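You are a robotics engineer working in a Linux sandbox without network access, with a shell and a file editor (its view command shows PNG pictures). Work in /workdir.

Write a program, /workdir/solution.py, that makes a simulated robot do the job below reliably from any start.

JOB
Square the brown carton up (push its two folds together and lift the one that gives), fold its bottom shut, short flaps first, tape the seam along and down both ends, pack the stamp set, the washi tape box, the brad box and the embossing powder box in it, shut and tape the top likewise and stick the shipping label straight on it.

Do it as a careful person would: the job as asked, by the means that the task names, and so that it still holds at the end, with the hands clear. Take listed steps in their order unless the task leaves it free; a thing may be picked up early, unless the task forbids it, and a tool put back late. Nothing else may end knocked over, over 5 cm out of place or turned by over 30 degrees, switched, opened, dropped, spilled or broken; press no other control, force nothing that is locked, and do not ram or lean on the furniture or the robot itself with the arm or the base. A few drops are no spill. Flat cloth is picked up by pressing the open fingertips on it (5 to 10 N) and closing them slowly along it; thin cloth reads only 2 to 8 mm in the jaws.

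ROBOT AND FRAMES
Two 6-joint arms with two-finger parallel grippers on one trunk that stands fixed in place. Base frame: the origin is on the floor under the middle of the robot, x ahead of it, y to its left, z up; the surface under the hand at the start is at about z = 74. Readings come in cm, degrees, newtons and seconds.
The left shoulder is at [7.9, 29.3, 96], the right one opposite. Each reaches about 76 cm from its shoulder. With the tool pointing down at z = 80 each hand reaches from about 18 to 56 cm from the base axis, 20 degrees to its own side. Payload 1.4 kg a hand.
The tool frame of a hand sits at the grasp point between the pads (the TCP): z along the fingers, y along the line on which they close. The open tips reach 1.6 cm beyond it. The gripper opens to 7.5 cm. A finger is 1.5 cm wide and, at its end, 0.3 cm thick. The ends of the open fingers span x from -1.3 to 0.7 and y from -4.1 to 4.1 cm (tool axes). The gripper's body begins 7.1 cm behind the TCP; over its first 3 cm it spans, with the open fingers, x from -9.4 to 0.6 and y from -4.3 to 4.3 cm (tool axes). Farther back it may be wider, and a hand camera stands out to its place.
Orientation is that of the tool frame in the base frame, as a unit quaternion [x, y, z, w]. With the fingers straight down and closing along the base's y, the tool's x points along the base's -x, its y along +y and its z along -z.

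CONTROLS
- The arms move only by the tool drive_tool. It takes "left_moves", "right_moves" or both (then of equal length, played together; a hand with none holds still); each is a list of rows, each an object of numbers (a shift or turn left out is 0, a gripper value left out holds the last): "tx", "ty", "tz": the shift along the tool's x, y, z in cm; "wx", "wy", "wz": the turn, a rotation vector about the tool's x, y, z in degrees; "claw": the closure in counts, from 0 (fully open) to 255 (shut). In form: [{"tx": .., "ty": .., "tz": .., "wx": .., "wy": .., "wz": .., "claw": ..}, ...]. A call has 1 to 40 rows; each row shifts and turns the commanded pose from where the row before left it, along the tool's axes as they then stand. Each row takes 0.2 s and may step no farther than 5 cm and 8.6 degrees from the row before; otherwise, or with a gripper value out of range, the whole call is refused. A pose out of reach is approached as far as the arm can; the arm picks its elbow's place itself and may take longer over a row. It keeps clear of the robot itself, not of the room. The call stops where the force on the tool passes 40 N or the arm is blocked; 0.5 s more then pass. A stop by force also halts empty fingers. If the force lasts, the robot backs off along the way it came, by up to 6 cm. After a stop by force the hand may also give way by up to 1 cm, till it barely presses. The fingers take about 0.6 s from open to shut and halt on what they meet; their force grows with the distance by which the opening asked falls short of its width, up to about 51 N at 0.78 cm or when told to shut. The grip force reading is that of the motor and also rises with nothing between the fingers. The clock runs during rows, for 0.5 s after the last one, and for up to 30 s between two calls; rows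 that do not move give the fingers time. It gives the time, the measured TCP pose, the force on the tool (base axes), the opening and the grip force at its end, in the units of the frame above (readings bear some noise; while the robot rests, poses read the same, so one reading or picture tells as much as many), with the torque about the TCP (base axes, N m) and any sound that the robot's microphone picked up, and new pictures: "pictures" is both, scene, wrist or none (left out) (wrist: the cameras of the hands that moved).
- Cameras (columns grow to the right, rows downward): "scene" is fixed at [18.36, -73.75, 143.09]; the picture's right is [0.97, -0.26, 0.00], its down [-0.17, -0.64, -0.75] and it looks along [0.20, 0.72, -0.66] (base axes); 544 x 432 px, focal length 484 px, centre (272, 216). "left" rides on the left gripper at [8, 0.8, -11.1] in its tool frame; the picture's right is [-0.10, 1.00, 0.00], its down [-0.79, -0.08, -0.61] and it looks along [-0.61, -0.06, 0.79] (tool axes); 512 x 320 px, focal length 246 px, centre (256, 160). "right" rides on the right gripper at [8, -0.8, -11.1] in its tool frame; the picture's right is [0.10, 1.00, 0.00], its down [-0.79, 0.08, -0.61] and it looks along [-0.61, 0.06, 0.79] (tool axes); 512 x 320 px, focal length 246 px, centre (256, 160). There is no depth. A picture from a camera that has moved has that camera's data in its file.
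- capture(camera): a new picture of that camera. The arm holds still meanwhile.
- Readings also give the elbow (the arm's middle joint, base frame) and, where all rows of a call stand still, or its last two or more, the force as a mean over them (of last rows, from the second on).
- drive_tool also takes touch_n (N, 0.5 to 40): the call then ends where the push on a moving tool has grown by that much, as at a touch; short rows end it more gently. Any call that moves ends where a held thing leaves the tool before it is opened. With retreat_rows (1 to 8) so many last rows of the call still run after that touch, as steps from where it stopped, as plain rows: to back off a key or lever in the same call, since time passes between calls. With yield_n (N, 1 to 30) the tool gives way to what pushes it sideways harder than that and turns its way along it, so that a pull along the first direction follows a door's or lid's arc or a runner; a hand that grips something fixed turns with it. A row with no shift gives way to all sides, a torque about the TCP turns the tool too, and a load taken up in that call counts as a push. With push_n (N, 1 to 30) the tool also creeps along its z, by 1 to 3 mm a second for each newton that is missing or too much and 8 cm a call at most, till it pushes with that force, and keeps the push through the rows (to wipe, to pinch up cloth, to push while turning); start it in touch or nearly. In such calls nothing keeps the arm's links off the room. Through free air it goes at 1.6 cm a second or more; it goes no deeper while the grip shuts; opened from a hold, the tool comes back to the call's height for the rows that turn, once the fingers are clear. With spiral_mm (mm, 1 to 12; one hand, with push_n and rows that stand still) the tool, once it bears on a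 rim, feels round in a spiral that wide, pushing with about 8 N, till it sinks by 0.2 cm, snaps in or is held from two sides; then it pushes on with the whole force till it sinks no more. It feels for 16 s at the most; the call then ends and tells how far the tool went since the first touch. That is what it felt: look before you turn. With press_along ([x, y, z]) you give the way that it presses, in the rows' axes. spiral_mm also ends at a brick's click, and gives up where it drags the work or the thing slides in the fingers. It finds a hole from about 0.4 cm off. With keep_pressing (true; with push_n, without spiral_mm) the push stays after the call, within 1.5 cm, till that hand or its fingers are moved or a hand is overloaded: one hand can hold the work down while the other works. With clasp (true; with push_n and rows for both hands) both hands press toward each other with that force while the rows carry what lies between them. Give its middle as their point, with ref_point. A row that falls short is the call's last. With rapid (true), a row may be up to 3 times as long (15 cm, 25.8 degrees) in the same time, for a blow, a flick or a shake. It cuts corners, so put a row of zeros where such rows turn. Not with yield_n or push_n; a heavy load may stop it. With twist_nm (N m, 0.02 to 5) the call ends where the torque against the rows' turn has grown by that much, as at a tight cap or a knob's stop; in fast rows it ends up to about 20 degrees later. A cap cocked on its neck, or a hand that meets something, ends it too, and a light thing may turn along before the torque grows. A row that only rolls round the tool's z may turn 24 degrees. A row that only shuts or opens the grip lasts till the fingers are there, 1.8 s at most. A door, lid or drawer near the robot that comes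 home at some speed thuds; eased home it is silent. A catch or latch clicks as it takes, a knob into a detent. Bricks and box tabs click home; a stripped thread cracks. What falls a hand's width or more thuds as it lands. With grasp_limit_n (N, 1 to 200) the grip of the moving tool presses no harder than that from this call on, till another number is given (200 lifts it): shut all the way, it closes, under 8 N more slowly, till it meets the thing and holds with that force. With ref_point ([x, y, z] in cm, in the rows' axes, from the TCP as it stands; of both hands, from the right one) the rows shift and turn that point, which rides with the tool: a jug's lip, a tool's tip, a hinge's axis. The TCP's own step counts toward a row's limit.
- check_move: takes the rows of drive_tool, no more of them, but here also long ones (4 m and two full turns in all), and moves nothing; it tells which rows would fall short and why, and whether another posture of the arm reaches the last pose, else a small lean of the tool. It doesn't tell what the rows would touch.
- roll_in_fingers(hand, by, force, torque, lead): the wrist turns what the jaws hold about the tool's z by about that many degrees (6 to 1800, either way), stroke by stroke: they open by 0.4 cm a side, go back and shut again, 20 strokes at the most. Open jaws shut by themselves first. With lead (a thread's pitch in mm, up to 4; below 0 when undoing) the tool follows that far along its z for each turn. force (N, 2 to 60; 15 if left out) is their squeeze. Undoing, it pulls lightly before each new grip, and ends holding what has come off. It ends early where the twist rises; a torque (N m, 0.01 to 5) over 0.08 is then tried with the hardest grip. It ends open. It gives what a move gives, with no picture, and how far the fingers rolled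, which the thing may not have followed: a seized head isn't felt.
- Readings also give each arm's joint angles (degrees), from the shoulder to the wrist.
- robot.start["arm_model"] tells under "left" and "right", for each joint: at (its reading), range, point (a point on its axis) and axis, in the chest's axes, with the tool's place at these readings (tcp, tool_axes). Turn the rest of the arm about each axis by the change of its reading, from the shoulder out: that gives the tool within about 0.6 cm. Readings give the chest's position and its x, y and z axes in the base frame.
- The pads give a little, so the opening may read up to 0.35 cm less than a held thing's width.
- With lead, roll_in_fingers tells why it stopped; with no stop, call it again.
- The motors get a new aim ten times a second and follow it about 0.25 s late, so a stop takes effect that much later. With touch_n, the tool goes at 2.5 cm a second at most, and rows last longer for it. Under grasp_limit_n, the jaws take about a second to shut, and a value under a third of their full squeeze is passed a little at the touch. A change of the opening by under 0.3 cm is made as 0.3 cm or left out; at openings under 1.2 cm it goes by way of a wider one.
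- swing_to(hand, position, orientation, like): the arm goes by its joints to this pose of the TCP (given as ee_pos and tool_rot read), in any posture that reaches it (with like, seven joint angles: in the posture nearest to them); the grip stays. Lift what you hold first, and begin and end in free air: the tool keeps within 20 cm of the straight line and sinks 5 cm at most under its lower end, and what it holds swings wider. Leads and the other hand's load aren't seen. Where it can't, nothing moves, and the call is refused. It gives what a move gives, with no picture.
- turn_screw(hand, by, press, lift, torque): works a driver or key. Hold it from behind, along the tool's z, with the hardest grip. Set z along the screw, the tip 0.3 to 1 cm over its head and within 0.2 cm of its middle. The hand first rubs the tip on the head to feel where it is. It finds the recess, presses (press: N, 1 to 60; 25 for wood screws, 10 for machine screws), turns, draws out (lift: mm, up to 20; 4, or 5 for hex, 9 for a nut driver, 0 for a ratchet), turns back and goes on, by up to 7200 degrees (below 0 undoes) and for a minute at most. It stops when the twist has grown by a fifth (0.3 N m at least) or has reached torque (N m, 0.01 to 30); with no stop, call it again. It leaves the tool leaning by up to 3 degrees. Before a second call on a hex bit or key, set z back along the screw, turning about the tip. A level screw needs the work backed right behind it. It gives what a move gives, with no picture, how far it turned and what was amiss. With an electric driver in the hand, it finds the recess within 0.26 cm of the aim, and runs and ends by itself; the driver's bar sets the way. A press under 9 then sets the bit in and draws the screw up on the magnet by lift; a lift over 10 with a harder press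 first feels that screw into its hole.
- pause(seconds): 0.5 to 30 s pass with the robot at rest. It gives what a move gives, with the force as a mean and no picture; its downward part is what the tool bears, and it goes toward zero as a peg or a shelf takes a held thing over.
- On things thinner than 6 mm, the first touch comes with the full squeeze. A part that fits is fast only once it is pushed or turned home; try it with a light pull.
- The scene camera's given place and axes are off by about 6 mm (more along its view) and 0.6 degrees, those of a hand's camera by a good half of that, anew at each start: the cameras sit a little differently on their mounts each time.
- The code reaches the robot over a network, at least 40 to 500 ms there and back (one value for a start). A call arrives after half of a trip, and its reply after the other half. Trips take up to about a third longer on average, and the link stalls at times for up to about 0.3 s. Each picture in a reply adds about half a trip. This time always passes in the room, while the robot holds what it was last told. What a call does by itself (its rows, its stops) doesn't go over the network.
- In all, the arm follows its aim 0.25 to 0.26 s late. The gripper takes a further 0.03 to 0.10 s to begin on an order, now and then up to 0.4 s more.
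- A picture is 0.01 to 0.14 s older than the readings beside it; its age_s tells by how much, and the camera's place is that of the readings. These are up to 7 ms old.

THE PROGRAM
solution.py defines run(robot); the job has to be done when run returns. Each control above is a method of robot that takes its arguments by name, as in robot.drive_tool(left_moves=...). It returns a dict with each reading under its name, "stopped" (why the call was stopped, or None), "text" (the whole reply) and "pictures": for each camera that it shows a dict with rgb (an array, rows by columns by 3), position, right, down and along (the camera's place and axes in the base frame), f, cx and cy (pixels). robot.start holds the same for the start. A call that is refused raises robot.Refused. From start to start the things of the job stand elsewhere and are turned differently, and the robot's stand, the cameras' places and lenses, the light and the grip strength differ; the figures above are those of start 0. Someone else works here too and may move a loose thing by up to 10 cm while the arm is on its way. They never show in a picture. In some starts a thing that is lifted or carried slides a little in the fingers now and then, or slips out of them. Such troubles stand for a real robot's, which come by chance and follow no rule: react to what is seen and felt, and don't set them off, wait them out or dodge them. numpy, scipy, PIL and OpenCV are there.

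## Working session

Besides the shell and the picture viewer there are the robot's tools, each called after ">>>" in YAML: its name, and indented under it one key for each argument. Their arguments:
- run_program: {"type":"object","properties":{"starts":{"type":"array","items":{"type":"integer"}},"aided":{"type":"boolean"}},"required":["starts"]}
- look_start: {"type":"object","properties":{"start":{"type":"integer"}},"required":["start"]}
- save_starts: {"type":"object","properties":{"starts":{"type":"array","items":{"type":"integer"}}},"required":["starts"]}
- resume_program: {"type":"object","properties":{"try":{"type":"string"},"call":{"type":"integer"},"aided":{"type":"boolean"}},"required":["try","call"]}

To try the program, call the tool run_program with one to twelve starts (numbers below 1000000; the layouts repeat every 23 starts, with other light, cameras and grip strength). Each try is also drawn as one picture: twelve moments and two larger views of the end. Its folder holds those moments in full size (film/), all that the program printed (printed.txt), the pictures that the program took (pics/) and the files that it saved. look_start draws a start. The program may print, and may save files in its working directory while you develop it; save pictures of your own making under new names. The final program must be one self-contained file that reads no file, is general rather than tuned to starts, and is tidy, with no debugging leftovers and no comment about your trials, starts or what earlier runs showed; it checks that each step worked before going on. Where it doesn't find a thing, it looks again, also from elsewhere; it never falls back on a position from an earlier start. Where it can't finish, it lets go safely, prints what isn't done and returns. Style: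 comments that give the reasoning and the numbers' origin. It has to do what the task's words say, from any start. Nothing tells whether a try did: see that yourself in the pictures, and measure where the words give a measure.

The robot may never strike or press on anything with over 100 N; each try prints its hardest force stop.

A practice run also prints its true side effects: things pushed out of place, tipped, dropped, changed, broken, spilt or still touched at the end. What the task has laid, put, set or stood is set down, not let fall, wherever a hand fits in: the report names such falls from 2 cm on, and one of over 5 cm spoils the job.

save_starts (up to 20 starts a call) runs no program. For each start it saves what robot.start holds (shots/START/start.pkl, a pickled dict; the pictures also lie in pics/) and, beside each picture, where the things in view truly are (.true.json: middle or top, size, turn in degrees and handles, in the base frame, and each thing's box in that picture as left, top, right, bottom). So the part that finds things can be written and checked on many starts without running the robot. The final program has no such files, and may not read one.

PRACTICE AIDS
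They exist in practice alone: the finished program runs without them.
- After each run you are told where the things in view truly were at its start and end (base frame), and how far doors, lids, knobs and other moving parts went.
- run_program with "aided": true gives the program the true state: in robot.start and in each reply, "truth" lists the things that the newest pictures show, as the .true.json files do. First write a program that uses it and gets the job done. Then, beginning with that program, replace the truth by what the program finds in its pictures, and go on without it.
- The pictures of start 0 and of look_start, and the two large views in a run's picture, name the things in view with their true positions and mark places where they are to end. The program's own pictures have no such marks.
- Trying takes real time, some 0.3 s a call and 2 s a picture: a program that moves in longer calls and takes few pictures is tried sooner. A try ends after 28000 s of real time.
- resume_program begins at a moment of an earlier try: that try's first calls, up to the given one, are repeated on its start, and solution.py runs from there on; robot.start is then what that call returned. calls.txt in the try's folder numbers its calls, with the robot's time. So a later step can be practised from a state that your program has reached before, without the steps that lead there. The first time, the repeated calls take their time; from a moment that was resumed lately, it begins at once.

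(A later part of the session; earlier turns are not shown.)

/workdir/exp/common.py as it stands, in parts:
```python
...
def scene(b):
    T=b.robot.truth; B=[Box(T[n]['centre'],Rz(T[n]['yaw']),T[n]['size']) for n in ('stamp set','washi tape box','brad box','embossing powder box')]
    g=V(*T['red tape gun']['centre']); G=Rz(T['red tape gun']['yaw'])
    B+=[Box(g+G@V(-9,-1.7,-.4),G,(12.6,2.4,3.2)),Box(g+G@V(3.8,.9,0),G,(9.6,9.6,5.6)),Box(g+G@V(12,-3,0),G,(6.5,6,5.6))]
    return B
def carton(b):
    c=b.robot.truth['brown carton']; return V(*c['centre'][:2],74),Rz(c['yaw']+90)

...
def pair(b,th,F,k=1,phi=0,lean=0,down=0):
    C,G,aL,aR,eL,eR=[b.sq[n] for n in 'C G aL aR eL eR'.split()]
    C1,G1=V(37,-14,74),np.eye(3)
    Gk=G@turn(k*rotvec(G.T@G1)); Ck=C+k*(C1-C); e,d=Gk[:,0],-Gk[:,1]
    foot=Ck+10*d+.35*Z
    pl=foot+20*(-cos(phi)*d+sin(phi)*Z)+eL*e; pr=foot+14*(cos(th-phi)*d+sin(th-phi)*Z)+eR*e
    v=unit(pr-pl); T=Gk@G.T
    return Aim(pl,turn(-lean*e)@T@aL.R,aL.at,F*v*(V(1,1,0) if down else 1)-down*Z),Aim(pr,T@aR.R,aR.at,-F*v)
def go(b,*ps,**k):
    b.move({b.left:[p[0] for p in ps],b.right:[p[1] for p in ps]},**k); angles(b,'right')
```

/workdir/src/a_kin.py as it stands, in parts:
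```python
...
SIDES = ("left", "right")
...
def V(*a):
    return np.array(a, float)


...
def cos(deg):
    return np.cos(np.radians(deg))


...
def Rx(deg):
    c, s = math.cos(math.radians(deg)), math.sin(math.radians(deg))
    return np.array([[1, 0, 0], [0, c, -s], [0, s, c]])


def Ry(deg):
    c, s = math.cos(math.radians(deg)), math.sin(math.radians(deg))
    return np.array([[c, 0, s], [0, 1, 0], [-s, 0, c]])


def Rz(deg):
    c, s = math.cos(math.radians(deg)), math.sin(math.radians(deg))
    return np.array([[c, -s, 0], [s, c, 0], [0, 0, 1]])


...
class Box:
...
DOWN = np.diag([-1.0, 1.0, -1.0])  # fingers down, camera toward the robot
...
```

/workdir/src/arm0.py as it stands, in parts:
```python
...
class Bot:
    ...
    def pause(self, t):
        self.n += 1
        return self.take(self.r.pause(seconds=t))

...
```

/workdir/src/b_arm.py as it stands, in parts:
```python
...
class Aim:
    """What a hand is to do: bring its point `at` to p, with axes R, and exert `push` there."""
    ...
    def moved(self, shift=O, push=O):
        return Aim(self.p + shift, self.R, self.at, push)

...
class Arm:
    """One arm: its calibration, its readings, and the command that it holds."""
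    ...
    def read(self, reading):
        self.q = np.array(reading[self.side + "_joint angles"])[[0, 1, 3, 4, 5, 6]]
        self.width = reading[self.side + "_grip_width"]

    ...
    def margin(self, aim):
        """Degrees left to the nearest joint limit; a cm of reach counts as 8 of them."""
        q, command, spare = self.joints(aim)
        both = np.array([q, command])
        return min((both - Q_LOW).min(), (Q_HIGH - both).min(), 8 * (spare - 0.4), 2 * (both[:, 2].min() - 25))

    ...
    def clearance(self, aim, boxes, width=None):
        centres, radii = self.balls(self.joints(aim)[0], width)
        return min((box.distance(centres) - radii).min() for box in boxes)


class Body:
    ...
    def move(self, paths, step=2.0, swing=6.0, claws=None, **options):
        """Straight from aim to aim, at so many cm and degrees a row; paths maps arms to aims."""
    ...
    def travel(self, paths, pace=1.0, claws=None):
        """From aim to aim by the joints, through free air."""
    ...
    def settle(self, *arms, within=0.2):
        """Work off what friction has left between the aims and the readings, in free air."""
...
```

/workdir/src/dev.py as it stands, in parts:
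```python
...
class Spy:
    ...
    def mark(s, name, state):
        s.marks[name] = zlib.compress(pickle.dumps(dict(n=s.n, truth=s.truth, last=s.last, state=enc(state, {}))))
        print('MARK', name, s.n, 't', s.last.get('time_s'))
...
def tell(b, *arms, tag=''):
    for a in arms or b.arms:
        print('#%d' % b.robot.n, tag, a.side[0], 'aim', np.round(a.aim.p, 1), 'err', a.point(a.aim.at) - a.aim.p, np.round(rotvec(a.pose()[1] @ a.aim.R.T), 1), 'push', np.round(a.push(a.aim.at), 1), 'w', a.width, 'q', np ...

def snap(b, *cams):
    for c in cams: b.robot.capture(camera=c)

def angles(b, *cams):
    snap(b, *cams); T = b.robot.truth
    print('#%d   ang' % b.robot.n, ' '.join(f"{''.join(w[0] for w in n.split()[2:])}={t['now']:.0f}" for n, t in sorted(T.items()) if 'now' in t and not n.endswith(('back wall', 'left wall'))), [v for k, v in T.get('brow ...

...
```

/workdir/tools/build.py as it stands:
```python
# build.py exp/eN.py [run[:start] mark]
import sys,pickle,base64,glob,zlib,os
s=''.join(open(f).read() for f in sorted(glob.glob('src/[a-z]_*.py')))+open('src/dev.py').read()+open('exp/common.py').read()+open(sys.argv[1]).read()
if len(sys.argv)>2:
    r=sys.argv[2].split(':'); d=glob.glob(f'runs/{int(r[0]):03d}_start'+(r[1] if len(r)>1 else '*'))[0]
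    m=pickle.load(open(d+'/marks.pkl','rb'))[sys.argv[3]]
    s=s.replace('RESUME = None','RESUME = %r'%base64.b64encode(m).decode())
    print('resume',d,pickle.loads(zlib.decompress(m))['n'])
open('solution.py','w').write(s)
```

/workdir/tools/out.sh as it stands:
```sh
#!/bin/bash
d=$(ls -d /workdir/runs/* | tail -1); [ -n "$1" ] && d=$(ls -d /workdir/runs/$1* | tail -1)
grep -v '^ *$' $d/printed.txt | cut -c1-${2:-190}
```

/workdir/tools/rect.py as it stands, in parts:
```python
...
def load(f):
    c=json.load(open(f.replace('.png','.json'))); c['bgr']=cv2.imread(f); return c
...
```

>>> run_program:
  starts: [13]
  aided: true

```text
start 13: the program ran to its end; ended at 123 s after 39 calls; force stops 0; side effects: order box is still touched; picture: runs/021_start13/film.png
truly, at the start (base frame, cm): brown carton middle [36.8, -6.3, 74.2], turned -91.0 degrees; stamp set middle [31.6, 10.8, 75.5], turned -42.0 degrees; brown carton inside top [32.6, -6.2, 81.3], turned -91.0 degrees; washi tape box middle [28.4, 20.3, 75.9], turned 1.0 degrees; brad box middle [46.5, 8.0, 75.2], turned 86.0 degrees; embossing powder box middle [46.3, 18.0, 75.7], turned 12.0 degrees; shipping label middle [56.2, 17.2, 81.5], turned -87.0 degrees; brown carton left bottom flap middle [28.9, -3.1, 74.8], turned to 0.0 degrees (shut 90.0, open 0.0); brown carton front bottom flap middle [28.4, -6.1, 74.2], turned to 0.0 degrees (shut 90.0, open 0.0); brown carton back bottom flap middle [28.1, -20.1, 75.1], turned to 0.0 degrees (shut 90.0, open 0.0); brown carton left wall middle [36.9, -3.3, 74.8], turned to 2.0 degrees (shut 90.0, open 0.0); brown carton right bottom flap middle [28.4, -23.1, 74.4], turned to -0.0 degrees (shut 90.0, open 0.0); brown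 carton back wall middle [36.5, -20.3, 75.1], turned to 178.0 degrees (shut 90.0, open 0.0); brown carton right wall middle [36.4, -23.3, 74.4], turned to 2.0 degrees (shut 90.0, open 0.0); brown carton left top flap middle [44.9, -3.5, 74.8], turned to 0.0 degrees (shut 90.0, open 0.0); brown carton front top flap middle [45.2, -6.5, 74.2], turned to 0.0 degrees (shut 90.0, open 0.0)
truly, at the end (base frame, cm): brown carton middle [37.5, -13.1, 74.2], turned -90.0 degrees; stamp set middle [31.6, 10.8, 75.5], turned -42.0 degrees; brown carton inside top [33.3, -13.1, 81.3], turned -90.0 degrees; washi tape box middle [28.4, 20.3, 75.9], turned 1.0 degrees; brad box middle [46.5, 8.0, 75.2], turned 86.0 degrees; embossing powder box middle [46.3, 18.0, 75.7], turned 12.0 degrees; shipping label middle [56.2, 17.2, 81.5], turned -87.0 degrees; brown carton left wall middle [37.5, -9.0, 78.1], turned to 30.8 degrees (shut 90.0, open 0.0); brown carton back wall middle [37.6, -25.1, 81.7], turned to 149.2 degrees (shut 90.0, open 0.0); brown carton left top flap middle [45.5, -9.0, 78.1], turned to 0.0 degrees (shut 90.0, open 0.0); brown carton back bottom flap middle [29.2, -25.2, 81.7], turned to 0.0 degrees (shut 90.0, open 0.0); brown carton left bottom flap middle [29.5, -9.1, 78.1], turned to 0.0 degrees (shut 90.0, open 0.0); brown carton back top flap middle [45.9, -25.1, 81.7], turned to 0.0 degrees (shut 90.0, open 0.0); brown carton right wall middle [37.6, -29.3, 77.8], turned to 30.8 degrees (shut 90.0, open 0.0); brown carton front bottom flap middle [29.1, -13.2, 74.2], turned to 0.0 degrees (shut 90.0, open 0.0); brown carton right bottom flap middle [29.6, -29.3, 77.8], turned to -0.0 degrees (shut 90.0, open 0.0)
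truly, parts that move: brown carton left bottom flap turns from 90 (shut) to 0 (open) degrees: 0 at the start, 0 to 0 on the way, 0 at the end; brown carton front bottom flap turns from 90 (shut) to 0 (open) degrees: 0 at the start, 0 to 0 on the way, 0 at the end; brown carton back bottom flap turns from 90 (shut) to 0 (open) degrees: 0 at the start, 0 to 0 on the way, 0 at the end; brown carton left wall turns from 90 (shut) to 0 (open) degrees: 2 at the start, 2 to 82.8 on the way, 30.8 at the end; brown carton right bottom flap turns from 90 (shut) to 0 (open) degrees: -0 at the start, -0 to -0 on the way, -0 at the end; brown carton back wall turns from 90 (shut) to 0 (open) degrees: 178 at the start, 97.2 to 178 on the way, 149.2 at the end; brown carton right wall turns from 90 (shut) to 0 (open) degrees: 2 at the start, 2 to 82.8 on the way, 30.8 at the end; brown carton left top flap turns from 90 (shut) to 0 (open) degrees: 0 at the start, 0 to 0 on the way, 0 at the end
0 ftf=0 lbf=0 ltf=0 rbf=-0 rtf=-0 rw=32 [[37.5, -13.1, 74.2], -90.0, 0]
dwell 10
#23   ang bbf=0 btf=0 fbf=0 ftf=0 lbf=0 ltf=0 rbf=-0 rtf=-0 rw=32 [[37.5, -13.1, 74.2], -90.0, 0]
#25   ang bbf=0 btf=0 fbf=0 ftf=0 lbf=0 ltf=0 rbf=-0 rtf=-0 rw=31 [[37.5, -13.1, 74.2], -90.0, 0]
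#27   ang bbf=0 btf=0 fbf=0 ftf=0 lbf=0 ltf=0 rbf=-0 rtf=-0 rw=31 [[37.5, -13.1, 74.2], -90.0, 0]
dwell 30
#29   ang bbf=0 btf=0 fbf=0 ftf=0 lbf=0 ltf=0 rbf=-0 rtf=-0 rw=31 [[37.5, -13.1, 74.2], -90.0, 0]
#31   ang bbf=0 btf=0 fbf=0 ftf=0 lbf=0 ltf=0 rbf=-0 rtf=-0 rw=31 [[37.5, -13.1, 74.2], -90.0, 0]
#33   ang bbf=0 btf=0 fbf=0 ftf=0 lbf=0 ltf=0 rbf=-0 rtf=-0 rw=31 [[37.5, -13.1, 74.2], -90.0, 0]
dwell 30
#35   ang bbf=0 btf=0 fbf=0 ftf=0 lbf=0 ltf=0 rbf=-0 rtf=-0 rw=31 [[37.5, -13.1, 74.2], -90.0, 0]
#37   ang bbf=0 btf=0 fbf=0 ftf=0 lbf=0 ltf=0 rbf=-0 rtf=-0 rw=31 [[37.5, -13.1, 74.2], -90.0, 0]
#39   ang bbf=0 btf=0 fbf=0 ftf=0 lbf=0 ltf=0 rbf=-0 rtf=-0 rw=31 [[37.5, -13.1, 74.2], -90.0, 0]
MARK x 39 t 122.6
```

```bash
cd /workdir && tools/out.sh | tail -24
```

```text
#9  l aim [38.   3.7 74.4] err [-0.14 -0.64 -0.22] [-0.6 -0.5 -0.7] push [ -0.7 -11.6  -0.2] w 0.0 q [ 27  42 110  10  62  30]
#9  r aim [ 36.4 -30.3  74.8] err [-0.73  0.37 -0.06] [ 1.2  1.3 -0. ] push [ 2.  15.7 -5.4] w 1.32 q [-16  28 135   2  61  -5]
#12  l aim [38.   3.7 74.4] err [-0.12 -0.61 -0.24] [-0.5 -0.5 -0.7] push [ -0.7 -11.6  -0.1] w 0.0 q [ 27  42 110  10  62  30]
#12  r aim [ 36.4 -30.   77.3] err [0.73 0.46 0.61] [ 1.2 -1.6  0.6] push [-0.5 13.4  1.3] w 1.34 q [-15  22 133   5  61  -4]
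#13   ang bbf=0 btf=0 fbf=0 ftf=0 lbf=0 ltf=0 rbf=-0 rtf=-0 rw=15 [[37.3, -6.2, 74.2], -89.0, 0]
#15   ang bbf=0 btf=0 fbf=0 ftf=0 lbf=0 ltf=0 rbf=-0 rtf=-0 rw=72 [[37.2, -6.2, 74.3], -90.0, 1]
#17   ang bbf=0 btf=0 fbf=0 ftf=0 lbf=0 ltf=0 rbf=-0 rtf=-0 rw=83 [[37.5, -12.8, 74.4], -88.0, 1]
MARK sq88 17 t 21.2
dwell 0
#19   ang bbf=0 btf=0 fbf=0 ftf=0 lbf=0 ltf=0 rbf=-0 rtf=-0 rw=32 [[37.5, -13.0, 74.2], -90.0, 0]
#21   ang bbf=0 btf=0 fbf=0 ftf=0 lbf=0 ltf=0 rbf=-0 rtf=-0 rw=32 [[37.5, -13.1, 74.2], -90.0, 0]
dwell 10
#23   ang bbf=0 btf=0 fbf=0 ftf=0 lbf=0 ltf=0 rbf=-0 rtf=-0 rw=32 [[37.5, -13.1, 74.2], -90.0, 0]
#25   ang bbf=0 btf=0 fbf=0 ftf=0 lbf=0 ltf=0 rbf=-0 rtf=-0 rw=31 [[37.5, -13.1, 74.2], -90.0, 0]
#27   ang bbf=0 btf=0 fbf=0 ftf=0 lbf=0 ltf=0 rbf=-0 rtf=-0 rw=31 [[37.5, -13.1, 74.2], -90.0, 0]
dwell 30
#29   ang bbf=0 btf=0 fbf=0 ftf=0 lbf=0 ltf=0 rbf=-0 rtf=-0 rw=31 [[37.5, -13.1, 74.2], -90.0, 0]
#31   ang bbf=0 btf=0 fbf=0 ftf=0 lbf=0 ltf=0 rbf=-0 rtf=-0 rw=31 [[37.5, -13.1, 74.2], -90.0, 0]
#33   ang bbf=0 btf=0 fbf=0 ftf=0 lbf=0 ltf=0 rbf=-0 rtf=-0 rw=31 [[37.5, -13.1, 74.2], -90.0, 0]
dwell 30
#35   ang bbf=0 btf=0 fbf=0 ftf=0 lbf=0 ltf=0 rbf=-0 rtf=-0 rw=31 [[37.5, -13.1, 74.2], -90.0, 0]
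#37   ang bbf=0 btf=0 fbf=0 ftf=0 lbf=0 ltf=0 rbf=-0 rtf=-0 rw=31 [[37.5, -13.1, 74.2], -90.0, 0]
#39   ang bbf=0 btf=0 fbf=0 ftf=0 lbf=0 ltf=0 rbf=-0 rtf=-0 rw=31 [[37.5, -13.1, 74.2], -90.0, 0]
MARK x 39 t 122.6
```

```bash
cd /workdir && cat > exp/e10.py <<'E'
def main(b):
    L,R=b.arms
    def rel(*ths): go(b,*[pair(b,t,0,1,0,12,down=.01) for t in ths],step=1.5)
    for dwell in (30,30):
        b.robot.pause(seconds=dwell); angles(b,'right')
    rel(75,60,45,30); snap(b,'scene')
    b.robot.pause(seconds=30); angles(b,'right')
E
python tools/build.py exp/e10.py 21 sq88
```

```text
resume runs/021_start13 17
```

>>> resume_program:
  try: "021_start13"
  call: 17
  aided: true

```text
start 13: the program ran to its end; ended at 119 s after 9 calls; force stops 0; side effects: none; picture: runs/022_start13/film.png
truly, at the start (base frame, cm): brown carton middle [36.8, -6.3, 74.2], turned -91.0 degrees; stamp set middle [31.6, 10.8, 75.5], turned -42.0 degrees; brown carton inside top [32.6, -6.2, 81.3], turned -91.0 degrees; washi tape box middle [28.4, 20.3, 75.9], turned 1.0 degrees; brad box middle [46.5, 8.0, 75.2], turned 86.0 degrees; embossing powder box middle [46.3, 18.0, 75.7], turned 12.0 degrees; shipping label middle [56.2, 17.2, 81.5], turned -87.0 degrees; brown carton left bottom flap middle [28.9, -3.1, 74.8], turned to 0.0 degrees (shut 90.0, open 0.0); brown carton front bottom flap middle [28.4, -6.1, 74.2], turned to 0.0 degrees (shut 90.0, open 0.0); brown carton back bottom flap middle [28.1, -20.1, 75.1], turned to 0.0 degrees (shut 90.0, open 0.0); brown carton left wall middle [36.9, -3.3, 74.8], turned to 2.0 degrees (shut 90.0, open 0.0); brown carton right bottom flap middle [28.4, -23.1, 74.4], turned to -0.0 degrees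 (shut 90.0, open 0.0); brown carton back wall middle [36.5, -20.3, 75.1], turned to 178.0 degrees (shut 90.0, open 0.0); brown carton right wall middle [36.4, -23.3, 74.4], turned to 2.0 degrees (shut 90.0, open 0.0); brown carton left top flap middle [44.9, -3.5, 74.8], turned to 0.0 degrees (shut 90.0, open 0.0); brown carton front top flap middle [45.2, -6.5, 74.2], turned to 0.0 degrees (shut 90.0, open 0.0)
truly, at the end (base frame, cm): brown carton middle [37.3, -13.4, 74.2], turned -89.0 degrees; stamp set middle [31.6, 10.8, 75.5], turned -42.0 degrees; brown carton inside top [33.1, -13.4, 81.3], turned -89.0 degrees; washi tape box middle [28.4, 20.3, 75.9], turned 1.0 degrees; brad box middle [46.5, 8.0, 75.2], turned 86.0 degrees; embossing powder box middle [46.3, 18.0, 75.7], turned 12.0 degrees; shipping label middle [56.2, 17.2, 81.5], turned -87.0 degrees; brown carton left wall middle [37.2, -8.8, 78.8], turned to 38.1 degrees (shut 90.0, open 0.0); brown carton right wall middle [37.5, -29.0, 78.5], turned to 38.1 degrees (shut 90.0, open 0.0); red tape gun middle [42.4, -41.9, 76.9], turned 10.0 degrees; brown carton left top flap middle [45.2, -8.6, 78.8], turned to 0.0 degrees (shut 90.0, open 0.0); brown carton left bottom flap middle [29.2, -8.9, 78.8], turned to 0.0 degrees (shut 90.0, open 0.0); brown carton right bottom flap middle [29.5, -29.1, 78.5], turned to -0.0 degrees (shut 90.0, open 0.0); brown carton back wall middle [37.5, -24.4, 83.2], turned to 141.9 degrees (shut 90.0, open 0.0); brown carton front top flap middle [45.7, -13.3, 74.2], turned to 0.0 degrees (shut 90.0, open 0.0); brown carton front bottom flap middle [28.9, -13.5, 74.2], turned to 0.0 degrees (shut 90.0, open 0.0)
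truly, parts that move: brown carton left bottom flap turns from 90 (shut) to 0 (open) degrees: 0 at the start, 0 to 0 on the way, 0 at the end; brown carton front bottom flap turns from 90 (shut) to 0 (open) degrees: 0 at the start, 0 to 0 on the way, 0 at the end; brown carton back bottom flap turns from 90 (shut) to 0 (open) degrees: 0 at the start, 0 to 0 on the way, 0 at the end; brown carton left wall turns from 90 (shut) to 0 (open) degrees: 2 at the start, 2 to 83.4 on the way, 38.1 at the end; brown carton right bottom flap turns from 90 (shut) to 0 (open) degrees: -0 at the start, -0 to -0 on the way, -0 at the end; brown carton back wall turns from 90 (shut) to 0 (open) degrees: 178 at the start, 96.6 to 178 on the way, 141.9 at the end; brown carton right wall turns from 90 (shut) to 0 (open) degrees: 2 at the start, 2 to 83.4 on the way, 38.1 at the end; brown carton left top flap turns from 90 (shut) to 0 (open) degrees: 0 at the start, 0 to 0 on the way, 0 at the end
#19   ang bbf=0 btf=0 fbf=0 ftf=0 lbf=0 ltf=0 rbf=-0 rtf=-0 rw=83 [[37.4, -13.0, 74.4], -87.0, 1]
#21   ang bbf=0 btf=0 fbf=0 ftf=0 lbf=0 ltf=0 rbf=-0 rtf=-0 rw=83 [[37.4, -13.1, 74.4], -87.0, 1]
#23   ang bbf=0 btf=0 fbf=0 ftf=0 lbf=0 ltf=0 rbf=-0 rtf=-0 rw=39 [[37.3, -13.2, 74.2], -89.0, 0]
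#26   ang bbf=0 btf=0 fbf=0 ftf=0 lbf=0 ltf=0 rbf=-0 rtf=-0 rw=38 [[37.3, -13.4, 74.2], -89.0, 0]
```

```bash
cd /workdir
cat > /tmp/scan.py <<'E'
import sys; sys.path.insert(0,'/workdir')
exec(open('/workdir/src/a_kin.py').read()+open('/workdir/src/b_arm.py').read())
np.set_printoptions(precision=1,suppress=True,linewidth=200)
arms=[Arm(s,{s+'_joint angles':[0,0,0,90,70,90,0],s+'_grip_width':0}) for s in SIDES]
for (x,y) in ((30,-13),(36,-13),(42,-13),(30,-5),(36,-5),(42,-5),(36,2)):
  print('centre',x,y)
  for a in arms:
    out=[]
    for s,als in ((1,(25,35,50,65)),(-1,(55,65,75,85)),(0,(30,50,65))):
      for al in als:
        ok=[]
        for p in range(-120,125,5):
            R=Ry(-p)@Rx(-a.sign*al)@Rz(a.sign*90*s)@DOWN
            ok.append(min(a.margin(Aim(V(x,y+a.sign*10.35,z),R)) for z in (82,88))>4)
        runs=[(k,list(g)) for k,g in itertools.groupby(zip(ok,range(-120,125,5)),key=lambda t:t[0])]
        best=max([g for k,g in runs if k],key=len,default=[(0,0)])
        out.append(f'{s}/{al}:{best[0][1]}..{best[-1][1]}')
    print('  ',a.side[0],' '.join(out))
E
python /tmp/scan.py
```

```text
centre 30 -13
   l 1/25:0..0 1/35:0..0 1/50:0..0 1/65:0..0 -1/55:-75..50 -1/65:-75..40 -1/75:-80..25 -1/85:0..0 0/30:-45..70 0/50:-70..60 0/65:-75..50
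   r 1/25:-35..35 1/35:-35..50 1/50:-35..75 1/65:-35..80 -1/55:-25..0 -1/65:85..90 -1/75:80..85 -1/85:0..0 0/30:-30..45 0/50:-30..65 0/65:-25..70
centre 36 -13
   l 1/25:65..65 1/35:55..60 1/50:50..55 1/65:50..50 -1/55:-60..55 -1/65:-75..50 -1/75:-85..40 -1/85:-65..5 0/30:-30..75 0/50:-55..65 0/65:-75..60
   r 1/25:-25..55 1/35:-25..65 1/50:-25..75 1/65:-25..75 -1/55:-20..20 -1/65:0..0 -1/75:0..0 -1/85:0..0 0/30:-20..60 0/50:-20..75 0/65:-15..75
centre 42 -13
   l 1/25:55..70 1/35:50..70 1/50:45..65 1/65:45..65 -1/55:-45..65 -1/65:-65..60 -1/75:-75..55 -1/85:-95..40 0/30:-15..75 0/50:-40..70 0/65:-70..70
   r 1/25:-20..65 1/35:-20..70 1/50:-20..75 1/65:-15..80 -1/55:-15..70 -1/65:80..80 -1/75:0..0 -1/85:0..0 0/30:-15..70 0/50:-10..75 0/65:-5..85
centre 30 -5
   l 1/25:-45..-35 1/35:-50..-30 1/50:-60..-35 1/65:-75..-65 -1/55:-60..40 -1/65:-70..35 -1/75:-65..25 -1/85:-45..-25 0/30:-45..65 0/50:-60..55 0/65:-75..50
   r 1/25:-40..30 1/35:-40..35 1/50:-50..50 1/65:-55..65 -1/55:-45..30 -1/65:-45..35 -1/75:-45..55 -1/85:0..0 0/30:-40..40 0/50:-45..45 0/65:-50..65
centre 36 -5
   l 1/25:-35..-15 1/35:-40..0 1/50:-50..55 1/65:20..50 -1/55:-50..50 -1/65:-60..45 -1/75:-65..40 -1/85:-75..20 0/30:-30..65 0/50:-45..60 0/65:-65..60
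   r 1/25:-30..50 1/35:-35..55 1/50:-40..60 1/65:-45..70 -1/55:-35..55 -1/65:-35..55 -1/75:-35..65 -1/85:0..0 0/30:-30..60 0/50:-35..65 0/65:-40..70
centre 42 -5
   l 1/25:-25..65 1/35:-30..65 1/50:-40..65 1/65:-55..65 -1/55:-40..60 -1/65:-50..55 -1/75:-65..55 -1/85:-55..45 0/30:-20..70 0/50:-35..70 0/65:-50..70
   r 1/25:-20..60 1/35:-25..65 1/50:-30..65 1/65:-35..75 -1/55:-25..60 -1/65:-25..65 -1/75:-25..70 -1/85:0..0 0/30:-20..70 0/50:-25..70 0/65:-25..75
centre 36 2
   l 1/25:-30..55 1/35:-35..55 1/50:-45..55 1/65:-50..60 -1/55:-40..50 -1/65:-45..50 -1/75:-45..55 -1/85:0..0 0/30:-30..65 0/50:-40..60 0/65:-45..65
   r 1/25:-35..55 1/35:-40..55 1/50:-50..55 1/65:-60..55 -1/55:-45..50 -1/65:-50..50 -1/75:-65..45 -1/85:-30..30 0/30:-30..65 0/50:-45..60 0/65:-55..60
```

```bash
cd /workdir && cat tools/maps.py | head -20; python - <<'E'
import json,glob
import numpy as np
for n in range(23):
    T={}
    for f in glob.glob(f'shots/{n}/pics/*.true.json'):
        for t in json.load(open(f))['things']: T[t['name']]=t
    def f(k):
        t=T.get(k)
        return '      -       ' if not t else '%5.1f %5.1f %4.0f'%(t['centre'][0],t['centre'][1],t['yaw'])
    print('%2d'%n,'|'.join(f(k) for k in ('brown carton','red tape gun','shipping label','stamp set','washi tape box','brad box','embossing powder box')))
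E
ls v | head -60
```

```text
import json, glob, numpy as np, cv2
def things(n):
    T={}
    for f in glob.glob(f'shots/{n}/pics/*.true.json'):
        t=json.load(open(f))
        for x in (t if isinstance(t,list) else t['things']): T[x['name']]=x
    return T
if __name__=='__main__':
    s=2.4; W=int(130*s); H=int(80*s)
    M=np.full((H*5,W*5,3),255,np.uint8)
    names=set()
    for n in range(23):
        T=things(n); names|=set(T)
        im=np.full((H,W,3),245,np.uint8)
        def px(p): return (int((50-p[1])*s),int((88-p[0])*s))
        def box(c,sz,yaw,col,th=-1):
            a=np.radians(yaw); u=np.array([np.cos(a),np.sin(a)]); v=np.array([-u[1],u[0]]); c=np.array(c[:2])
            P=np.array([px(c+i*u*sz[0]/2+j*v*sz[1]/2) for i,j in((1,1),(1,-1),(-1,-1),(-1,1))])
            cv2.fillPoly(im,[P],col) if th<0 else cv2.polylines(im,[P],True,col,th)
        for y in (30,-30):
 0  32.0  -8.2  -81|      -       | 56.9  12.6  -93| 30.0   6.8    0| 29.7  13.8 -170| 50.7   0.7   -5| 44.0  10.8  153
 1  38.0 -20.5  -72|      -       | 51.1   5.9  -92| 32.2  -0.2   12| 27.1   8.6  -94| 42.7   0.9    5| 33.9   9.1  -98
 2       -       | 37.4 -46.9   10| 53.1  12.2  -93| 29.1   4.6  161| 23.1  16.6   -5| 41.5   8.3  -69| 49.5 -10.8  -55
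 3  29.2  -9.0  -62| 37.4 -41.9   10| 51.9  16.1  -87| 21.7  10.6  174| 38.9  10.9   -1| 45.0  -2.9   77| 22.3  19.9  160
 4  47.5 -17.9  -93|      -       | 71.3   7.1  -84| 49.8   0.1   96| 46.1   9.4  -21| 59.7  -3.0  -45| 56.8  10.4    0
 5  42.5 -20.8  -90| 47.4 -56.9   10| 61.0   1.2  -90| 40.9  -5.5    5| 37.2   6.5   82| 60.1 -11.7  122| 51.8   6.2  171
 6  32.3  -4.4  -80|      -       | 57.8  22.3  -94| 53.8   0.6  176| 29.9  23.7  105| 44.7  15.9 -120| 30.8  14.1  142
 7       -       |      -       | 61.0   6.2  -90| 34.8   0.9   -2| 34.7   9.6  136| 50.4   0.2    8| 44.7  10.5  -57
 8  45.9 -22.0  -80|      -       | 65.8   2.5  -93| 48.3  -5.4  163| 40.6   3.5  -34| 57.2  -4.2   96| 52.8   5.7  -22
 9  52.9 -17.0  -89|      -       | 66.5   7.7  -89| 37.0  -3.0  129| 41.7   8.1   13| 51.3   1.0   -9| 53.3   9.1  -30
10  47.1  -4.6  -81|      -       | 65.6  17.2  -92| 41.1  11.3  160| 36.1  21.1   12| 51.4  12.6   61| 55.5  21.7  -23
11  40.1 -17.9  -75| 52.4 -51.9   10| 62.2   6.6  -95| 38.0   6.0  -77| 52.3  -1.2   67| 63.7 -11.9  159| 47.1   7.6   -4
12       -       |      -       | 56.2   6.6  -93| 26.4   1.6   79| 36.7   8.0   -7| 33.9  -0.9  102| 45.9   2.7   -2
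13  36.8  -6.3  -91|      -       | 56.2  17.2  -87| 31.6  10.8  -42| 28.4  20.3    1| 46.5   8.0   86| 46.3  18.0   12
14  45.3 -21.1  -90| 47.4 -56.8   10| 61.0   1.3  -90| 35.0  -3.2    0| 37.3   5.2   71| 44.5  -1.6   92| 46.5   5.3    0
15  47.5  -0.7  -90| 52.4 -36.8   10| 66.0  21.3  -90| 43.6  15.5  111| 35.9  25.4  179| 66.9   7.2   60| 46.1  27.5  161
16  48.6 -15.3 -118|      -       | 64.6   6.6  -85| 40.2   1.9 -114| 37.3  11.6    2| 53.1   1.6 -144| 52.2  10.7  -10
17  46.3 -11.8  -80| 52.4 -46.9   10| 69.5  12.0  -87| 45.2   7.3  -13| 43.8  16.3  -77| 55.3   4.6 -163| 55.7  14.3  144
18  45.9 -21.1  -88| 47.4 -56.8   10| 63.9   2.0  -90| 46.3  -2.9  147| 36.0   5.7   -8| 61.8 -15.3  123| 34.8  -2.5   18
19       -       |      -       | 61.0   6.2  -90| 41.1   0.3  -62| 35.0  10.3    0| 51.6   3.4  120| 59.3  -6.8  103
20  48.1  -7.0  -91|      -       | 63.6  16.5  -90| 43.1   9.8  146| 37.9  18.6    2| 54.9   9.0  -58| 54.2  20.4 -162
21  40.6  -6.4  -80|      -       | 69.9  17.0  -82| 37.6  12.7    8| 36.7  21.0    9| 50.7  10.2  174| 53.7  18.5 -105
22       -       |      -       | 66.0  16.2  -90| 40.0  11.8    0| 35.9  20.0 -108| 67.2   3.9  111| 55.2  14.2  -73
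a.png
b.png
c.png
m.png
maps.png
```

View /workdir/v/maps.png

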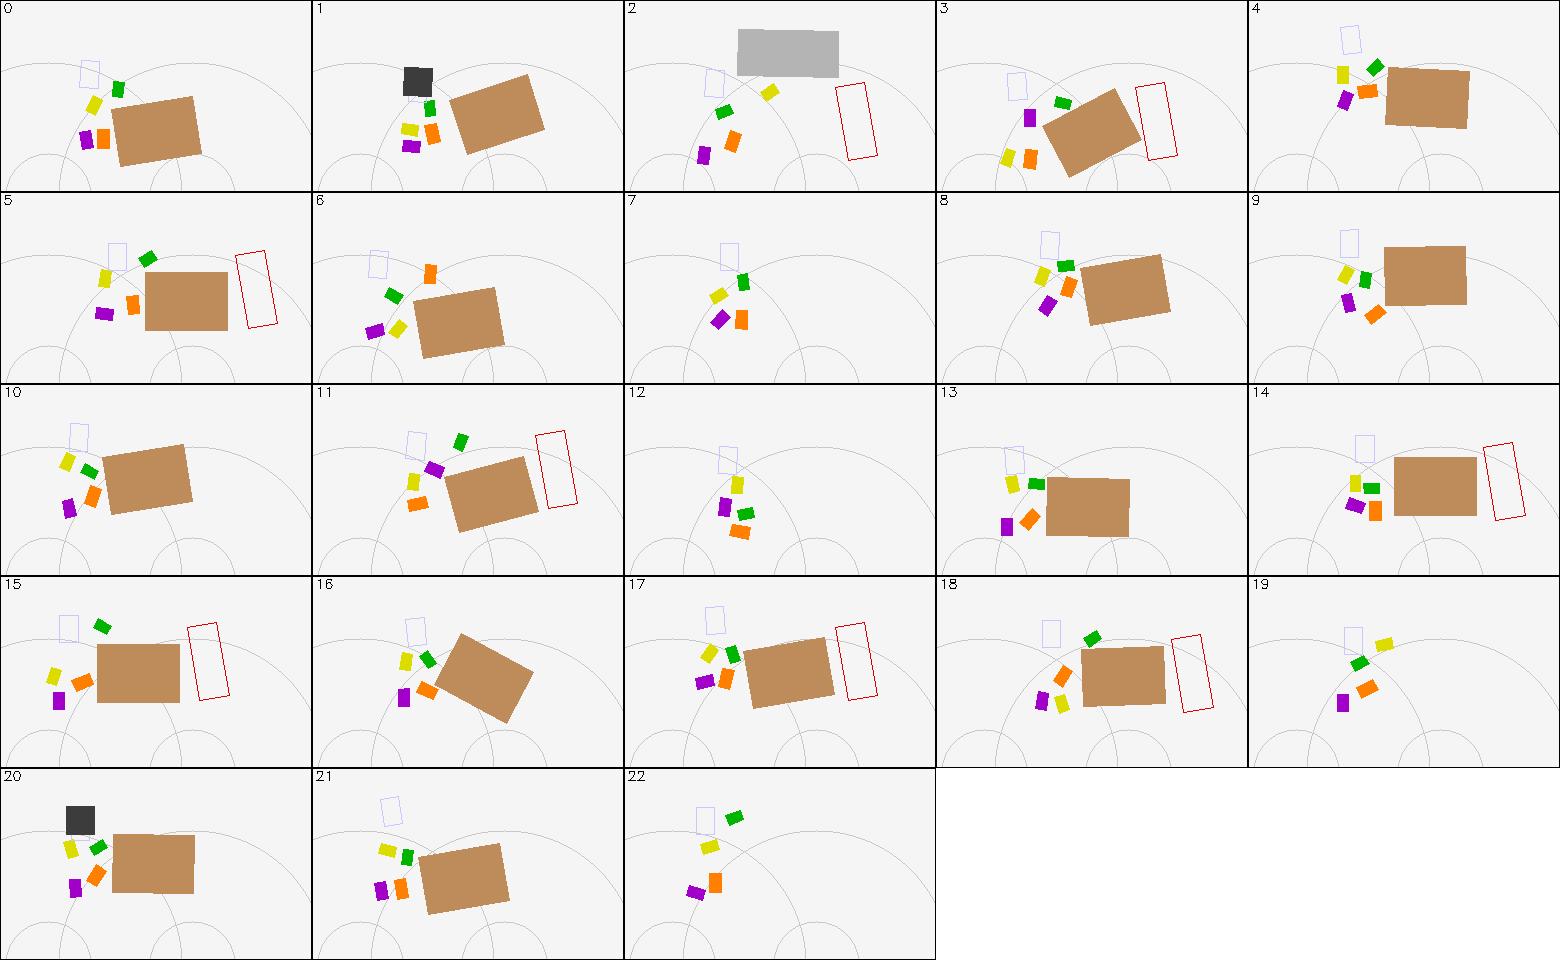

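View /workdir/start0/pics/000_scene.png

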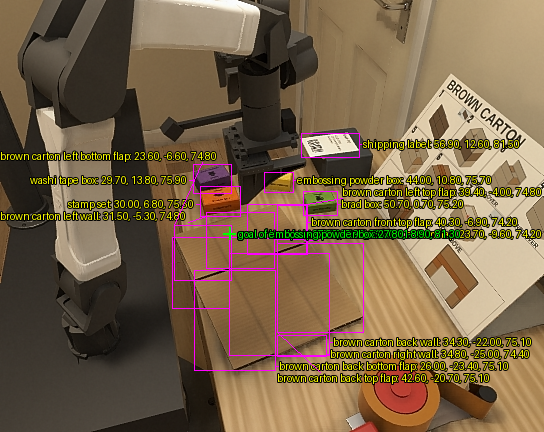

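```bash
cd /workdir && cat > /tmp/scan.py <<'E'
import sys; sys.path.insert(0,'/workdir')
exec(open('/workdir/src/a_kin.py').read()+open('/workdir/src/b_arm.py').read())
np.set_printoptions(precision=1,suppress=True,linewidth=200)
arms=[Arm(s,{s+'_joint angles':[0,0,0,90,70,90,0],s+'_grip_width':0}) for s in SIDES]
for (x,y) in ((36,-23),(42,-23),(42,-18),(30,-13)):
 for yaw in (-45,-30,-15,0,15):
  G=Rz(yaw); line=f'{x} {y} yaw {yaw:3d}'
  for a in arms:
    out=[]
    for s,als in ((1,(35,50,65)),(-1,(55,70)),(0,(30,50))):
      for al in als:
        ok=[]
        for p in range(-100,105,5):
            R=G@Ry(-p)@Rx(-a.sign*al)@Rz(a.sign*90*s)@DOWN
            ok.append(min(a.margin(Aim(V(x,y,z)+G@V(0,a.sign*10.35,0),R)) for z in (84,))>4)
        runs=[(k,list(g)) for k,g in itertools.groupby(zip(ok,range(-100,105,5)),key=lambda t:t[0])]
        best=max([g for k,g in runs if k],key=len,default=[(0,0)])
        out.append(f'{best[0][1]:4d}+{best[-1][1]-best[0][1]:<3d}')
    line+=' |'+''.join(out)
  print(line)
E
python /tmp/scan.py
```

```text
36 -23 yaw -45 |  25+70   35+65   60+40   25+65   70+25   30+60   40+55  | -65+80  -75+90  -90+125 -65+80  -70+85  -60+90  -70+95 
36 -23 yaw -30 |   5+80    0+90    0+100   0+85   -5+95   15+70   15+75  | -50+85  -55+110 -60+135 -45+80  -45+20  -45+85  -50+100
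36 -23 yaw -15 |  40+40   35+45   40+45  -25+100 -55+130   0+85  -15+100 | -35+105 -35+115 -30+115 -25+10   80+10  -30+85  -30+110
36 -23 yaw   0 |  65+10   60+10   60+10  -75+150 -95+160 -20+105 -65+145 | -20+100 -15+95    5+60   85+0     0+0   -20+95  -10+90 
36 -23 yaw  15 |  75+5   -85+0   -75+0   -90+165 -85+145 -65+155 -65+145 | -10+90    5+70    0+0     0+0     0+0   -10+95   10+55 
42 -23 yaw -45 |  40+60   60+40    0+0    40+60    0+0    45+55   55+45  | -60+85  -70+95  -80+120 -65+90  -70+90  -55+100 -65+100
42 -23 yaw -30 |  20+75   20+80   30+70   15+75   20+80   30+60   30+70  | -45+95  -50+110 -55+125 -40+85  -45+110 -35+90  -45+105
42 -23 yaw -15 |   5+80   15+75   35+65  -10+95  -25+110  15+75    5+85  | -30+100 -30+105 -25+100 -20+35    0+0   -25+95  -20+95 
42 -23 yaw   0 |  60+20   55+25   55+30  -40+120 -95+170  -5+95  -30+115 | -15+95   -5+85   20+45    0+0     0+0   -10+90    0+80 
42 -23 yaw  15 |  75+5   -90+5   -85+5   -95+175-100+170 -35+125 -70+155 |   0+85   20+55    0+0     0+0     0+0     0+85   25+50 
42 -18 yaw -45 |  35+65   50+50    0+0    60+35    0+0    35+60   50+50  | -70+30  -80+30  -85+15  -75+90  -70+75  -60+105 -75+105
42 -18 yaw -30 |  10+80   15+80   25+75   10+75   15+80   20+70   25+70  | -50+90  -60+115 -65+120 -50+85  -60+100 -45+95  -55+105
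42 -18 yaw -15 | -10+90  -20+105 -35+130 -15+95  -25+105   5+80    0+85  | -35+100 -35+105 -40+120 -30+95  -25+15  -30+95  -30+100
42 -18 yaw   0 |  55+20   50+25   55+20  -45+115 -80+145 -15+100 -40+120 | -20+95  -15+95   -5+80    0+0     0+0   -15+90  -10+90 
42 -18 yaw  15 |  70+5    65+5   -80+0   -90+165 -90+150 -45+130 -80+160 |  -5+90    5+75    0+0     0+0     0+0    -5+85   10+70 
30 -13 yaw -45 |  -5+85    0+85   15+70    5+75    0+0     5+75   10+75  | -95+55 -100+65 -100+55  -90+65  -95+50  -90+120-100+85 
30 -13 yaw -30 | -20+90  -25+100 -25+110 -20+90  -20+95  -10+85  -15+95  | -75+80  -90+90 -100+110 -75+80  -85+85  -70+95  -85+100
30 -13 yaw -15 | -40+105 -50+115  10+55  -45+105 -60+115 -25+100 -40+110 | -60+85  -65+100 -75+150 -55+80  -55+40  -55+90  -60+95 
30 -13 yaw   0 |   0+0     0+0     0+0   -75+130 -85+125 -50+125 -70+135 | -45+95  -45+125 -50+130 -35+35   80+15  -40+85  -40+105
30 -13 yaw  15 |   0+0     0+0     0+0   -85+145 -70+100 -75+155 -75+140 | -30+110 -25+105 -15+90   90+0     0+0   -25+90  -20+100
```

```bash
cd /workdir && cat >> exp/common.py <<'E'
def overbend(b,over=150):
    go(b,*[pair(b,t,1.5,1,2+.6*(t-88),12) for t in (100,112,124,136,over)],step=1.2); snap(b,'scene'); tell(b)
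    go(b,*[pair(b,t,1,1,max(0,2+.6*(t-100)),12) for t in (136,124,112,100)],step=1.2)
    p=pair(b,84,0,1,0,12)
    go(b,pair(b,92,0,1,0,12),(p[0].moved(Y+.5*Z),p[1].moved(-Y+Z)),step=1)
def clamp(b,C,G,pitch,gap,F,w=None):
    L,R=b.arms
    return {a:Aim(C+G@V(0,a.sign*(10.35+gap),0),G@Ry(-pitch)@Rx(-a.sign*al)@Rz(-90)@DOWN,V(x,0,1.6),-a.sign*F*G[:,1]) for a,al,x in ((L,62,-1.1),(R,40,.6))}
TBL=Box(V(50,-20,69),np.eye(3),(120,150,10))
E
cat > exp/e11.py <<'E'
def main(b):
    L,R=b.arms
    overbend(b); b.robot.mark('square',b)
    C,G=carton(b); C=C+7.35*Z; B=scene(b)+[TBL]
    h=clamp(b,C,G,65,3,0); print([(a.clearance(h[a],B,7.5),a.margin(h[a])) for a in b.arms])
    b.move({L:L.aim.moved(4*Y+9*Z),R:R.aim.moved(-7*Y)})
    b.travel({a:h[a].moved(a.sign*3*Y+3*Z) for a in b.arms},claws={L:7.5,R:7.5})
    b.move(h); b.settle(L,R); angles(b,'scene')
    b.move(clamp(b,C,G,65,0,0),step=.7); b.move(clamp(b,C,G,65,0,4),step=.5); tell(b); angles(b,'left','right')
    b.move(clamp(b,C+3*Z,G,65,0,4),step=1); angles(b,'scene')
    C=V(37,-13,90); G=np.eye(3)
    b.move([{a:[] for a in b.arms}][0] and clamp(b,C,G,65,0,4),step=1.5,swing=3)
    for t in (30,60,90):
        b.move(clamp(b,C-t/90*2*X,G,65-t,0,4),step=1,swing=4); angles(b,'scene')
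    tell(b); b.robot.mark('hung',b)
    b.move(clamp(b,V(35,-13,85.7),G,-25,0,4),step=.7); tell(b); angles(b,'scene','left','right')
    b.move(clamp(b,V(35,-13,85.7),G,-25,2.5,0),step=.7); angles(b,'scene')
    b.robot.mark('up',b)
E
python tools/build.py exp/e11.py 21 sq88 && python tools/dry.py 13 | grep -v ang | cut -c1-150| head -20
```

```text
resume runs/021_start13 17
#20  l aim [38.  -8.5 87. ] err [ 0.03 -0.75  1.01] [-1.3 -0.9 -0.2] push [0.2 0.1 0.4] w 0.0 q [38 33 94 17 57 48]
#20  r aim [ 37.  -19.   87.4] err [-0.25  0.6  -0.29] [1.  0.6 0.4] push [-1.2 -1.5  3. ] w 1.45 q [  6   5 129  21  70  16]
MARK square 24 t 21.2
[(np.float64(-0.39850666727670614), np.float64(-22.22110151111609)), (np.float64(1.3841362253591711), np.float64(26.896797930153514))]
!! margin left 0.6 [ 34.  41. 163. -87.  63. -72.]
!! margin left 0.6 [ 36.  45. 160. -87.  65. -71.]
!! margin left -24.7 [  40.   51.  157. -113.   68.  -70.]
!! margin left -21.8 [  40.   52.  156. -110.   69.  -69.]
!! margin left -22.6 [  40.   51.  157. -111.   68.  -70.]
!! margin left -15.3 [  41.   50.  157. -103.   69.  -70.]
!! margin left 1.4 [ 46.  49. 151. -87.  71. -68.]
#33  l aim [37.1 -2.5 81.4] err [-2.74  0.55 -6.5 ] [10.8 12.4 -3.4] push [-0.9  2.4  1.7] w 7.5 q [ 46  49 151 -87  70 -68]
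#33  r aim [ 37.9 -23.1  81.4] err [-1.57  1.45 -0.08] [2.8 2.3 3.3] push [ 0.3 -0.9  0.1] w 7.5 q [-17  43 149 -54  30  71]
!! margin left 1.4 [ 46.  46. 153. -87.  70. -68.]
!! margin left 1.4 [ 45.  34. 155. -87.  69. -69.]
!! margin right 0.6 [-12.  38.  91.  87.  55.  73.]
#44  l aim [35.  -2.7 90. ] err [ 0.05 -0.81  0.69] [-2.  -0.6 -1.3] push [ 0.2 -1.2 -0.8] w 7.5 q [ 30  22 114   6  28 -24]
#44  r aim [ 35.  -23.4  90. ] err [ 1.4   0.72 -0.65] [ 0.6 -3.7 -0.2] push [ 0.6 -0.7  0.6] w 7.5 q [-11  40  88  87  56  74]
MARK hung 44 t 21.2
!! margin right 0.6 [-11.  41.  90.  87.  56.  74.]
```

>>> resume_program:
  try: "021_start13"
  call: 17
  aided: true

```text
start 13: the program ran to its end; ended at 39 s after 12 calls; force stops 1, the hardest at 48 N; side effects: order washi is still touched; picture: runs/023_start13/film.png
truly, at the start (base frame, cm): brown carton middle [36.8, -6.3, 74.2], turned -91.0 degrees; stamp set middle [31.6, 10.8, 75.5], turned -42.0 degrees; brown carton inside top [32.6, -6.2, 81.3], turned -91.0 degrees; washi tape box middle [28.4, 20.3, 75.9], turned 1.0 degrees; brad box middle [46.5, 8.0, 75.2], turned 86.0 degrees; embossing powder box middle [46.3, 18.0, 75.7], turned 12.0 degrees; shipping label middle [56.2, 17.2, 81.5], turned -87.0 degrees; brown carton left bottom flap middle [28.9, -3.1, 74.8], turned to 0.0 degrees (shut 90.0, open 0.0); brown carton front bottom flap middle [28.4, -6.1, 74.2], turned to 0.0 degrees (shut 90.0, open 0.0); brown carton back bottom flap middle [28.1, -20.1, 75.1], turned to 0.0 degrees (shut 90.0, open 0.0); brown carton left wall middle [36.9, -3.3, 74.8], turned to 2.0 degrees (shut 90.0, open 0.0); brown carton right bottom flap middle [28.4, -23.1, 74.4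], turned to -0.0 degrees (shut 90.0, open 0.0); brown carton back wall middle [36.5, -20.3, 75.1], turned to 178.0 degrees (shut 90.0, open 0.0); brown carton right wall middle [36.4, -23.3, 74.4], turned to 2.0 degrees (shut 90.0, open 0.0); brown carton left top flap middle [44.9, -3.5, 74.8], turned to 0.0 degrees (shut 90.0, open 0.0); brown carton front top flap middle [45.2, -6.5, 74.2], turned to 0.0 degrees (shut 90.0, open 0.0)
truly, at the end (base frame, cm): stamp set middle [31.6, 10.8, 75.5], turned -42.0 degrees; washi tape box middle [28.4, 20.3, 75.9], turned 0.0 degrees; brad box middle [46.5, 8.0, 75.2], turned 86.0 degrees; embossing powder box middle [46.3, 18.0, 75.7], turned 12.0 degrees; shipping label middle [56.2, 17.2, 81.5], turned -87.0 degrees; brown carton right wall middle [38.0, -24.7, 81.3], turned to 84.5 degrees (shut 90.0, open 0.0); brown carton left wall middle [37.0, -4.4, 81.4], turned to 84.5 degrees (shut 90.0, open 0.0); brown carton right bottom flap middle [30.0, -25.1, 81.3], turned to -0.0 degrees (shut 90.0, open 0.0); brown carton right top flap middle [46.0, -24.3, 81.3], turned to -0.0 degrees (shut 90.0, open 0.0); brown carton left bottom flap middle [29.0, -4.8, 81.4], turned to 0.0 degrees (shut 90.0, open 0.0); brown carton left top flap middle [45.0, -4.1, 81.3], turned to 1.4 degrees (shut 90.0, open 0.0); red tape gun middle [42.4, -41.9, 76.9], turned 10.0 degrees; brown carton back wall middle [37.5, -15.2, 88.5], turned to 95.5 degrees (shut 90.0, open 0.0); brown carton back bottom flap middle [29.2, -15.6, 88.5], turned to 0.0 degrees (shut 90.0, open 0.0); brown carton back top flap middle [45.9, -14.8, 88.5], turned to -0.4 degrees (shut 90.0, open 0.0); brown carton front bottom flap middle [29.1, -14.3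, 74.2], turned to 0.0 degrees (shut 90.0, open 0.0)
truly, parts that move: brown carton left bottom flap turns from 90 (shut) to 0 (open) degrees: 0 at the start, 0 to 0 on the way, 0 at the end; brown carton front bottom flap turns from 90 (shut) to 0 (open) degrees: 0 at the start, 0 to 0 on the way, 0 at the end; brown carton back bottom flap turns from 90 (shut) to 0 (open) degrees: 0 at the start, 0 to 0 on the way, 0 at the end; brown carton left wall turns from 90 (shut) to 0 (open) degrees: 2 at the start, 2 to 135 on the way, 84.5 at the end; brown carton right bottom flap turns from 90 (shut) to 0 (open) degrees: -0 at the start, -0 to -0 on the way, -0 at the end; brown carton back wall turns from 90 (shut) to 0 (open) degrees: 178 at the start, 45 to 178 on the way, 95.5 at the end; brown carton right wall turns from 90 (shut) to 0 (open) degrees: 2 at the start, 2 to 135 on the way, 84.5 at the end; brown carton left top flap turns from 90 (shut) to 0 (open) degrees: 0 at the start, 0 to 2.5 on the way, 1.4 at the end
t64(0.1647774338152841), np.float64(-21.085238086924093)), (np.float64(1.384136225359157), np.float64(25.034430754177603))]
   >>#26 ['stopped in row 13 (left hand): the force on the tool passed its limit at 48 N (the readings are from after the stop); the commanded pose is now the measured one']
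~~~~~~^^^^^^^^^^^^^^^^^^^^^^^^^^^^^^^^^^^^^^^^^^^^^^^^^^^^^^^^^^^^^^^^^^^^
  File "solution.py", line 334, in travel
    self.send({arm: qs + qs[-1:] * (n - len(qs)) for arm, qs in commands.items()}, claws)
    ~~~~~~~~~^^^^^^^^^^^^^^^^^^^^^^^^^^^^^^^^^^^^^^^^^^^^^^^^^^^^^^^^^^^^^^^^^^^^^^^^^^^^
  File "solution.py", line 280, in send
    self.play(poses, claws, **options)
    ~~~~~~~~~^^^^^^^^^^^^^^^^^^^^^^^^^
  File "solution.py", line 301, in play
    raise Stopped(reply["stopped"] or "a pose is out of reach")
<run_path>.Stopped: stopped in row 13 (left hand): the force on the tool passed its limit at 48 N (the readings are from after the stop); the commanded pose is now the measured one
```

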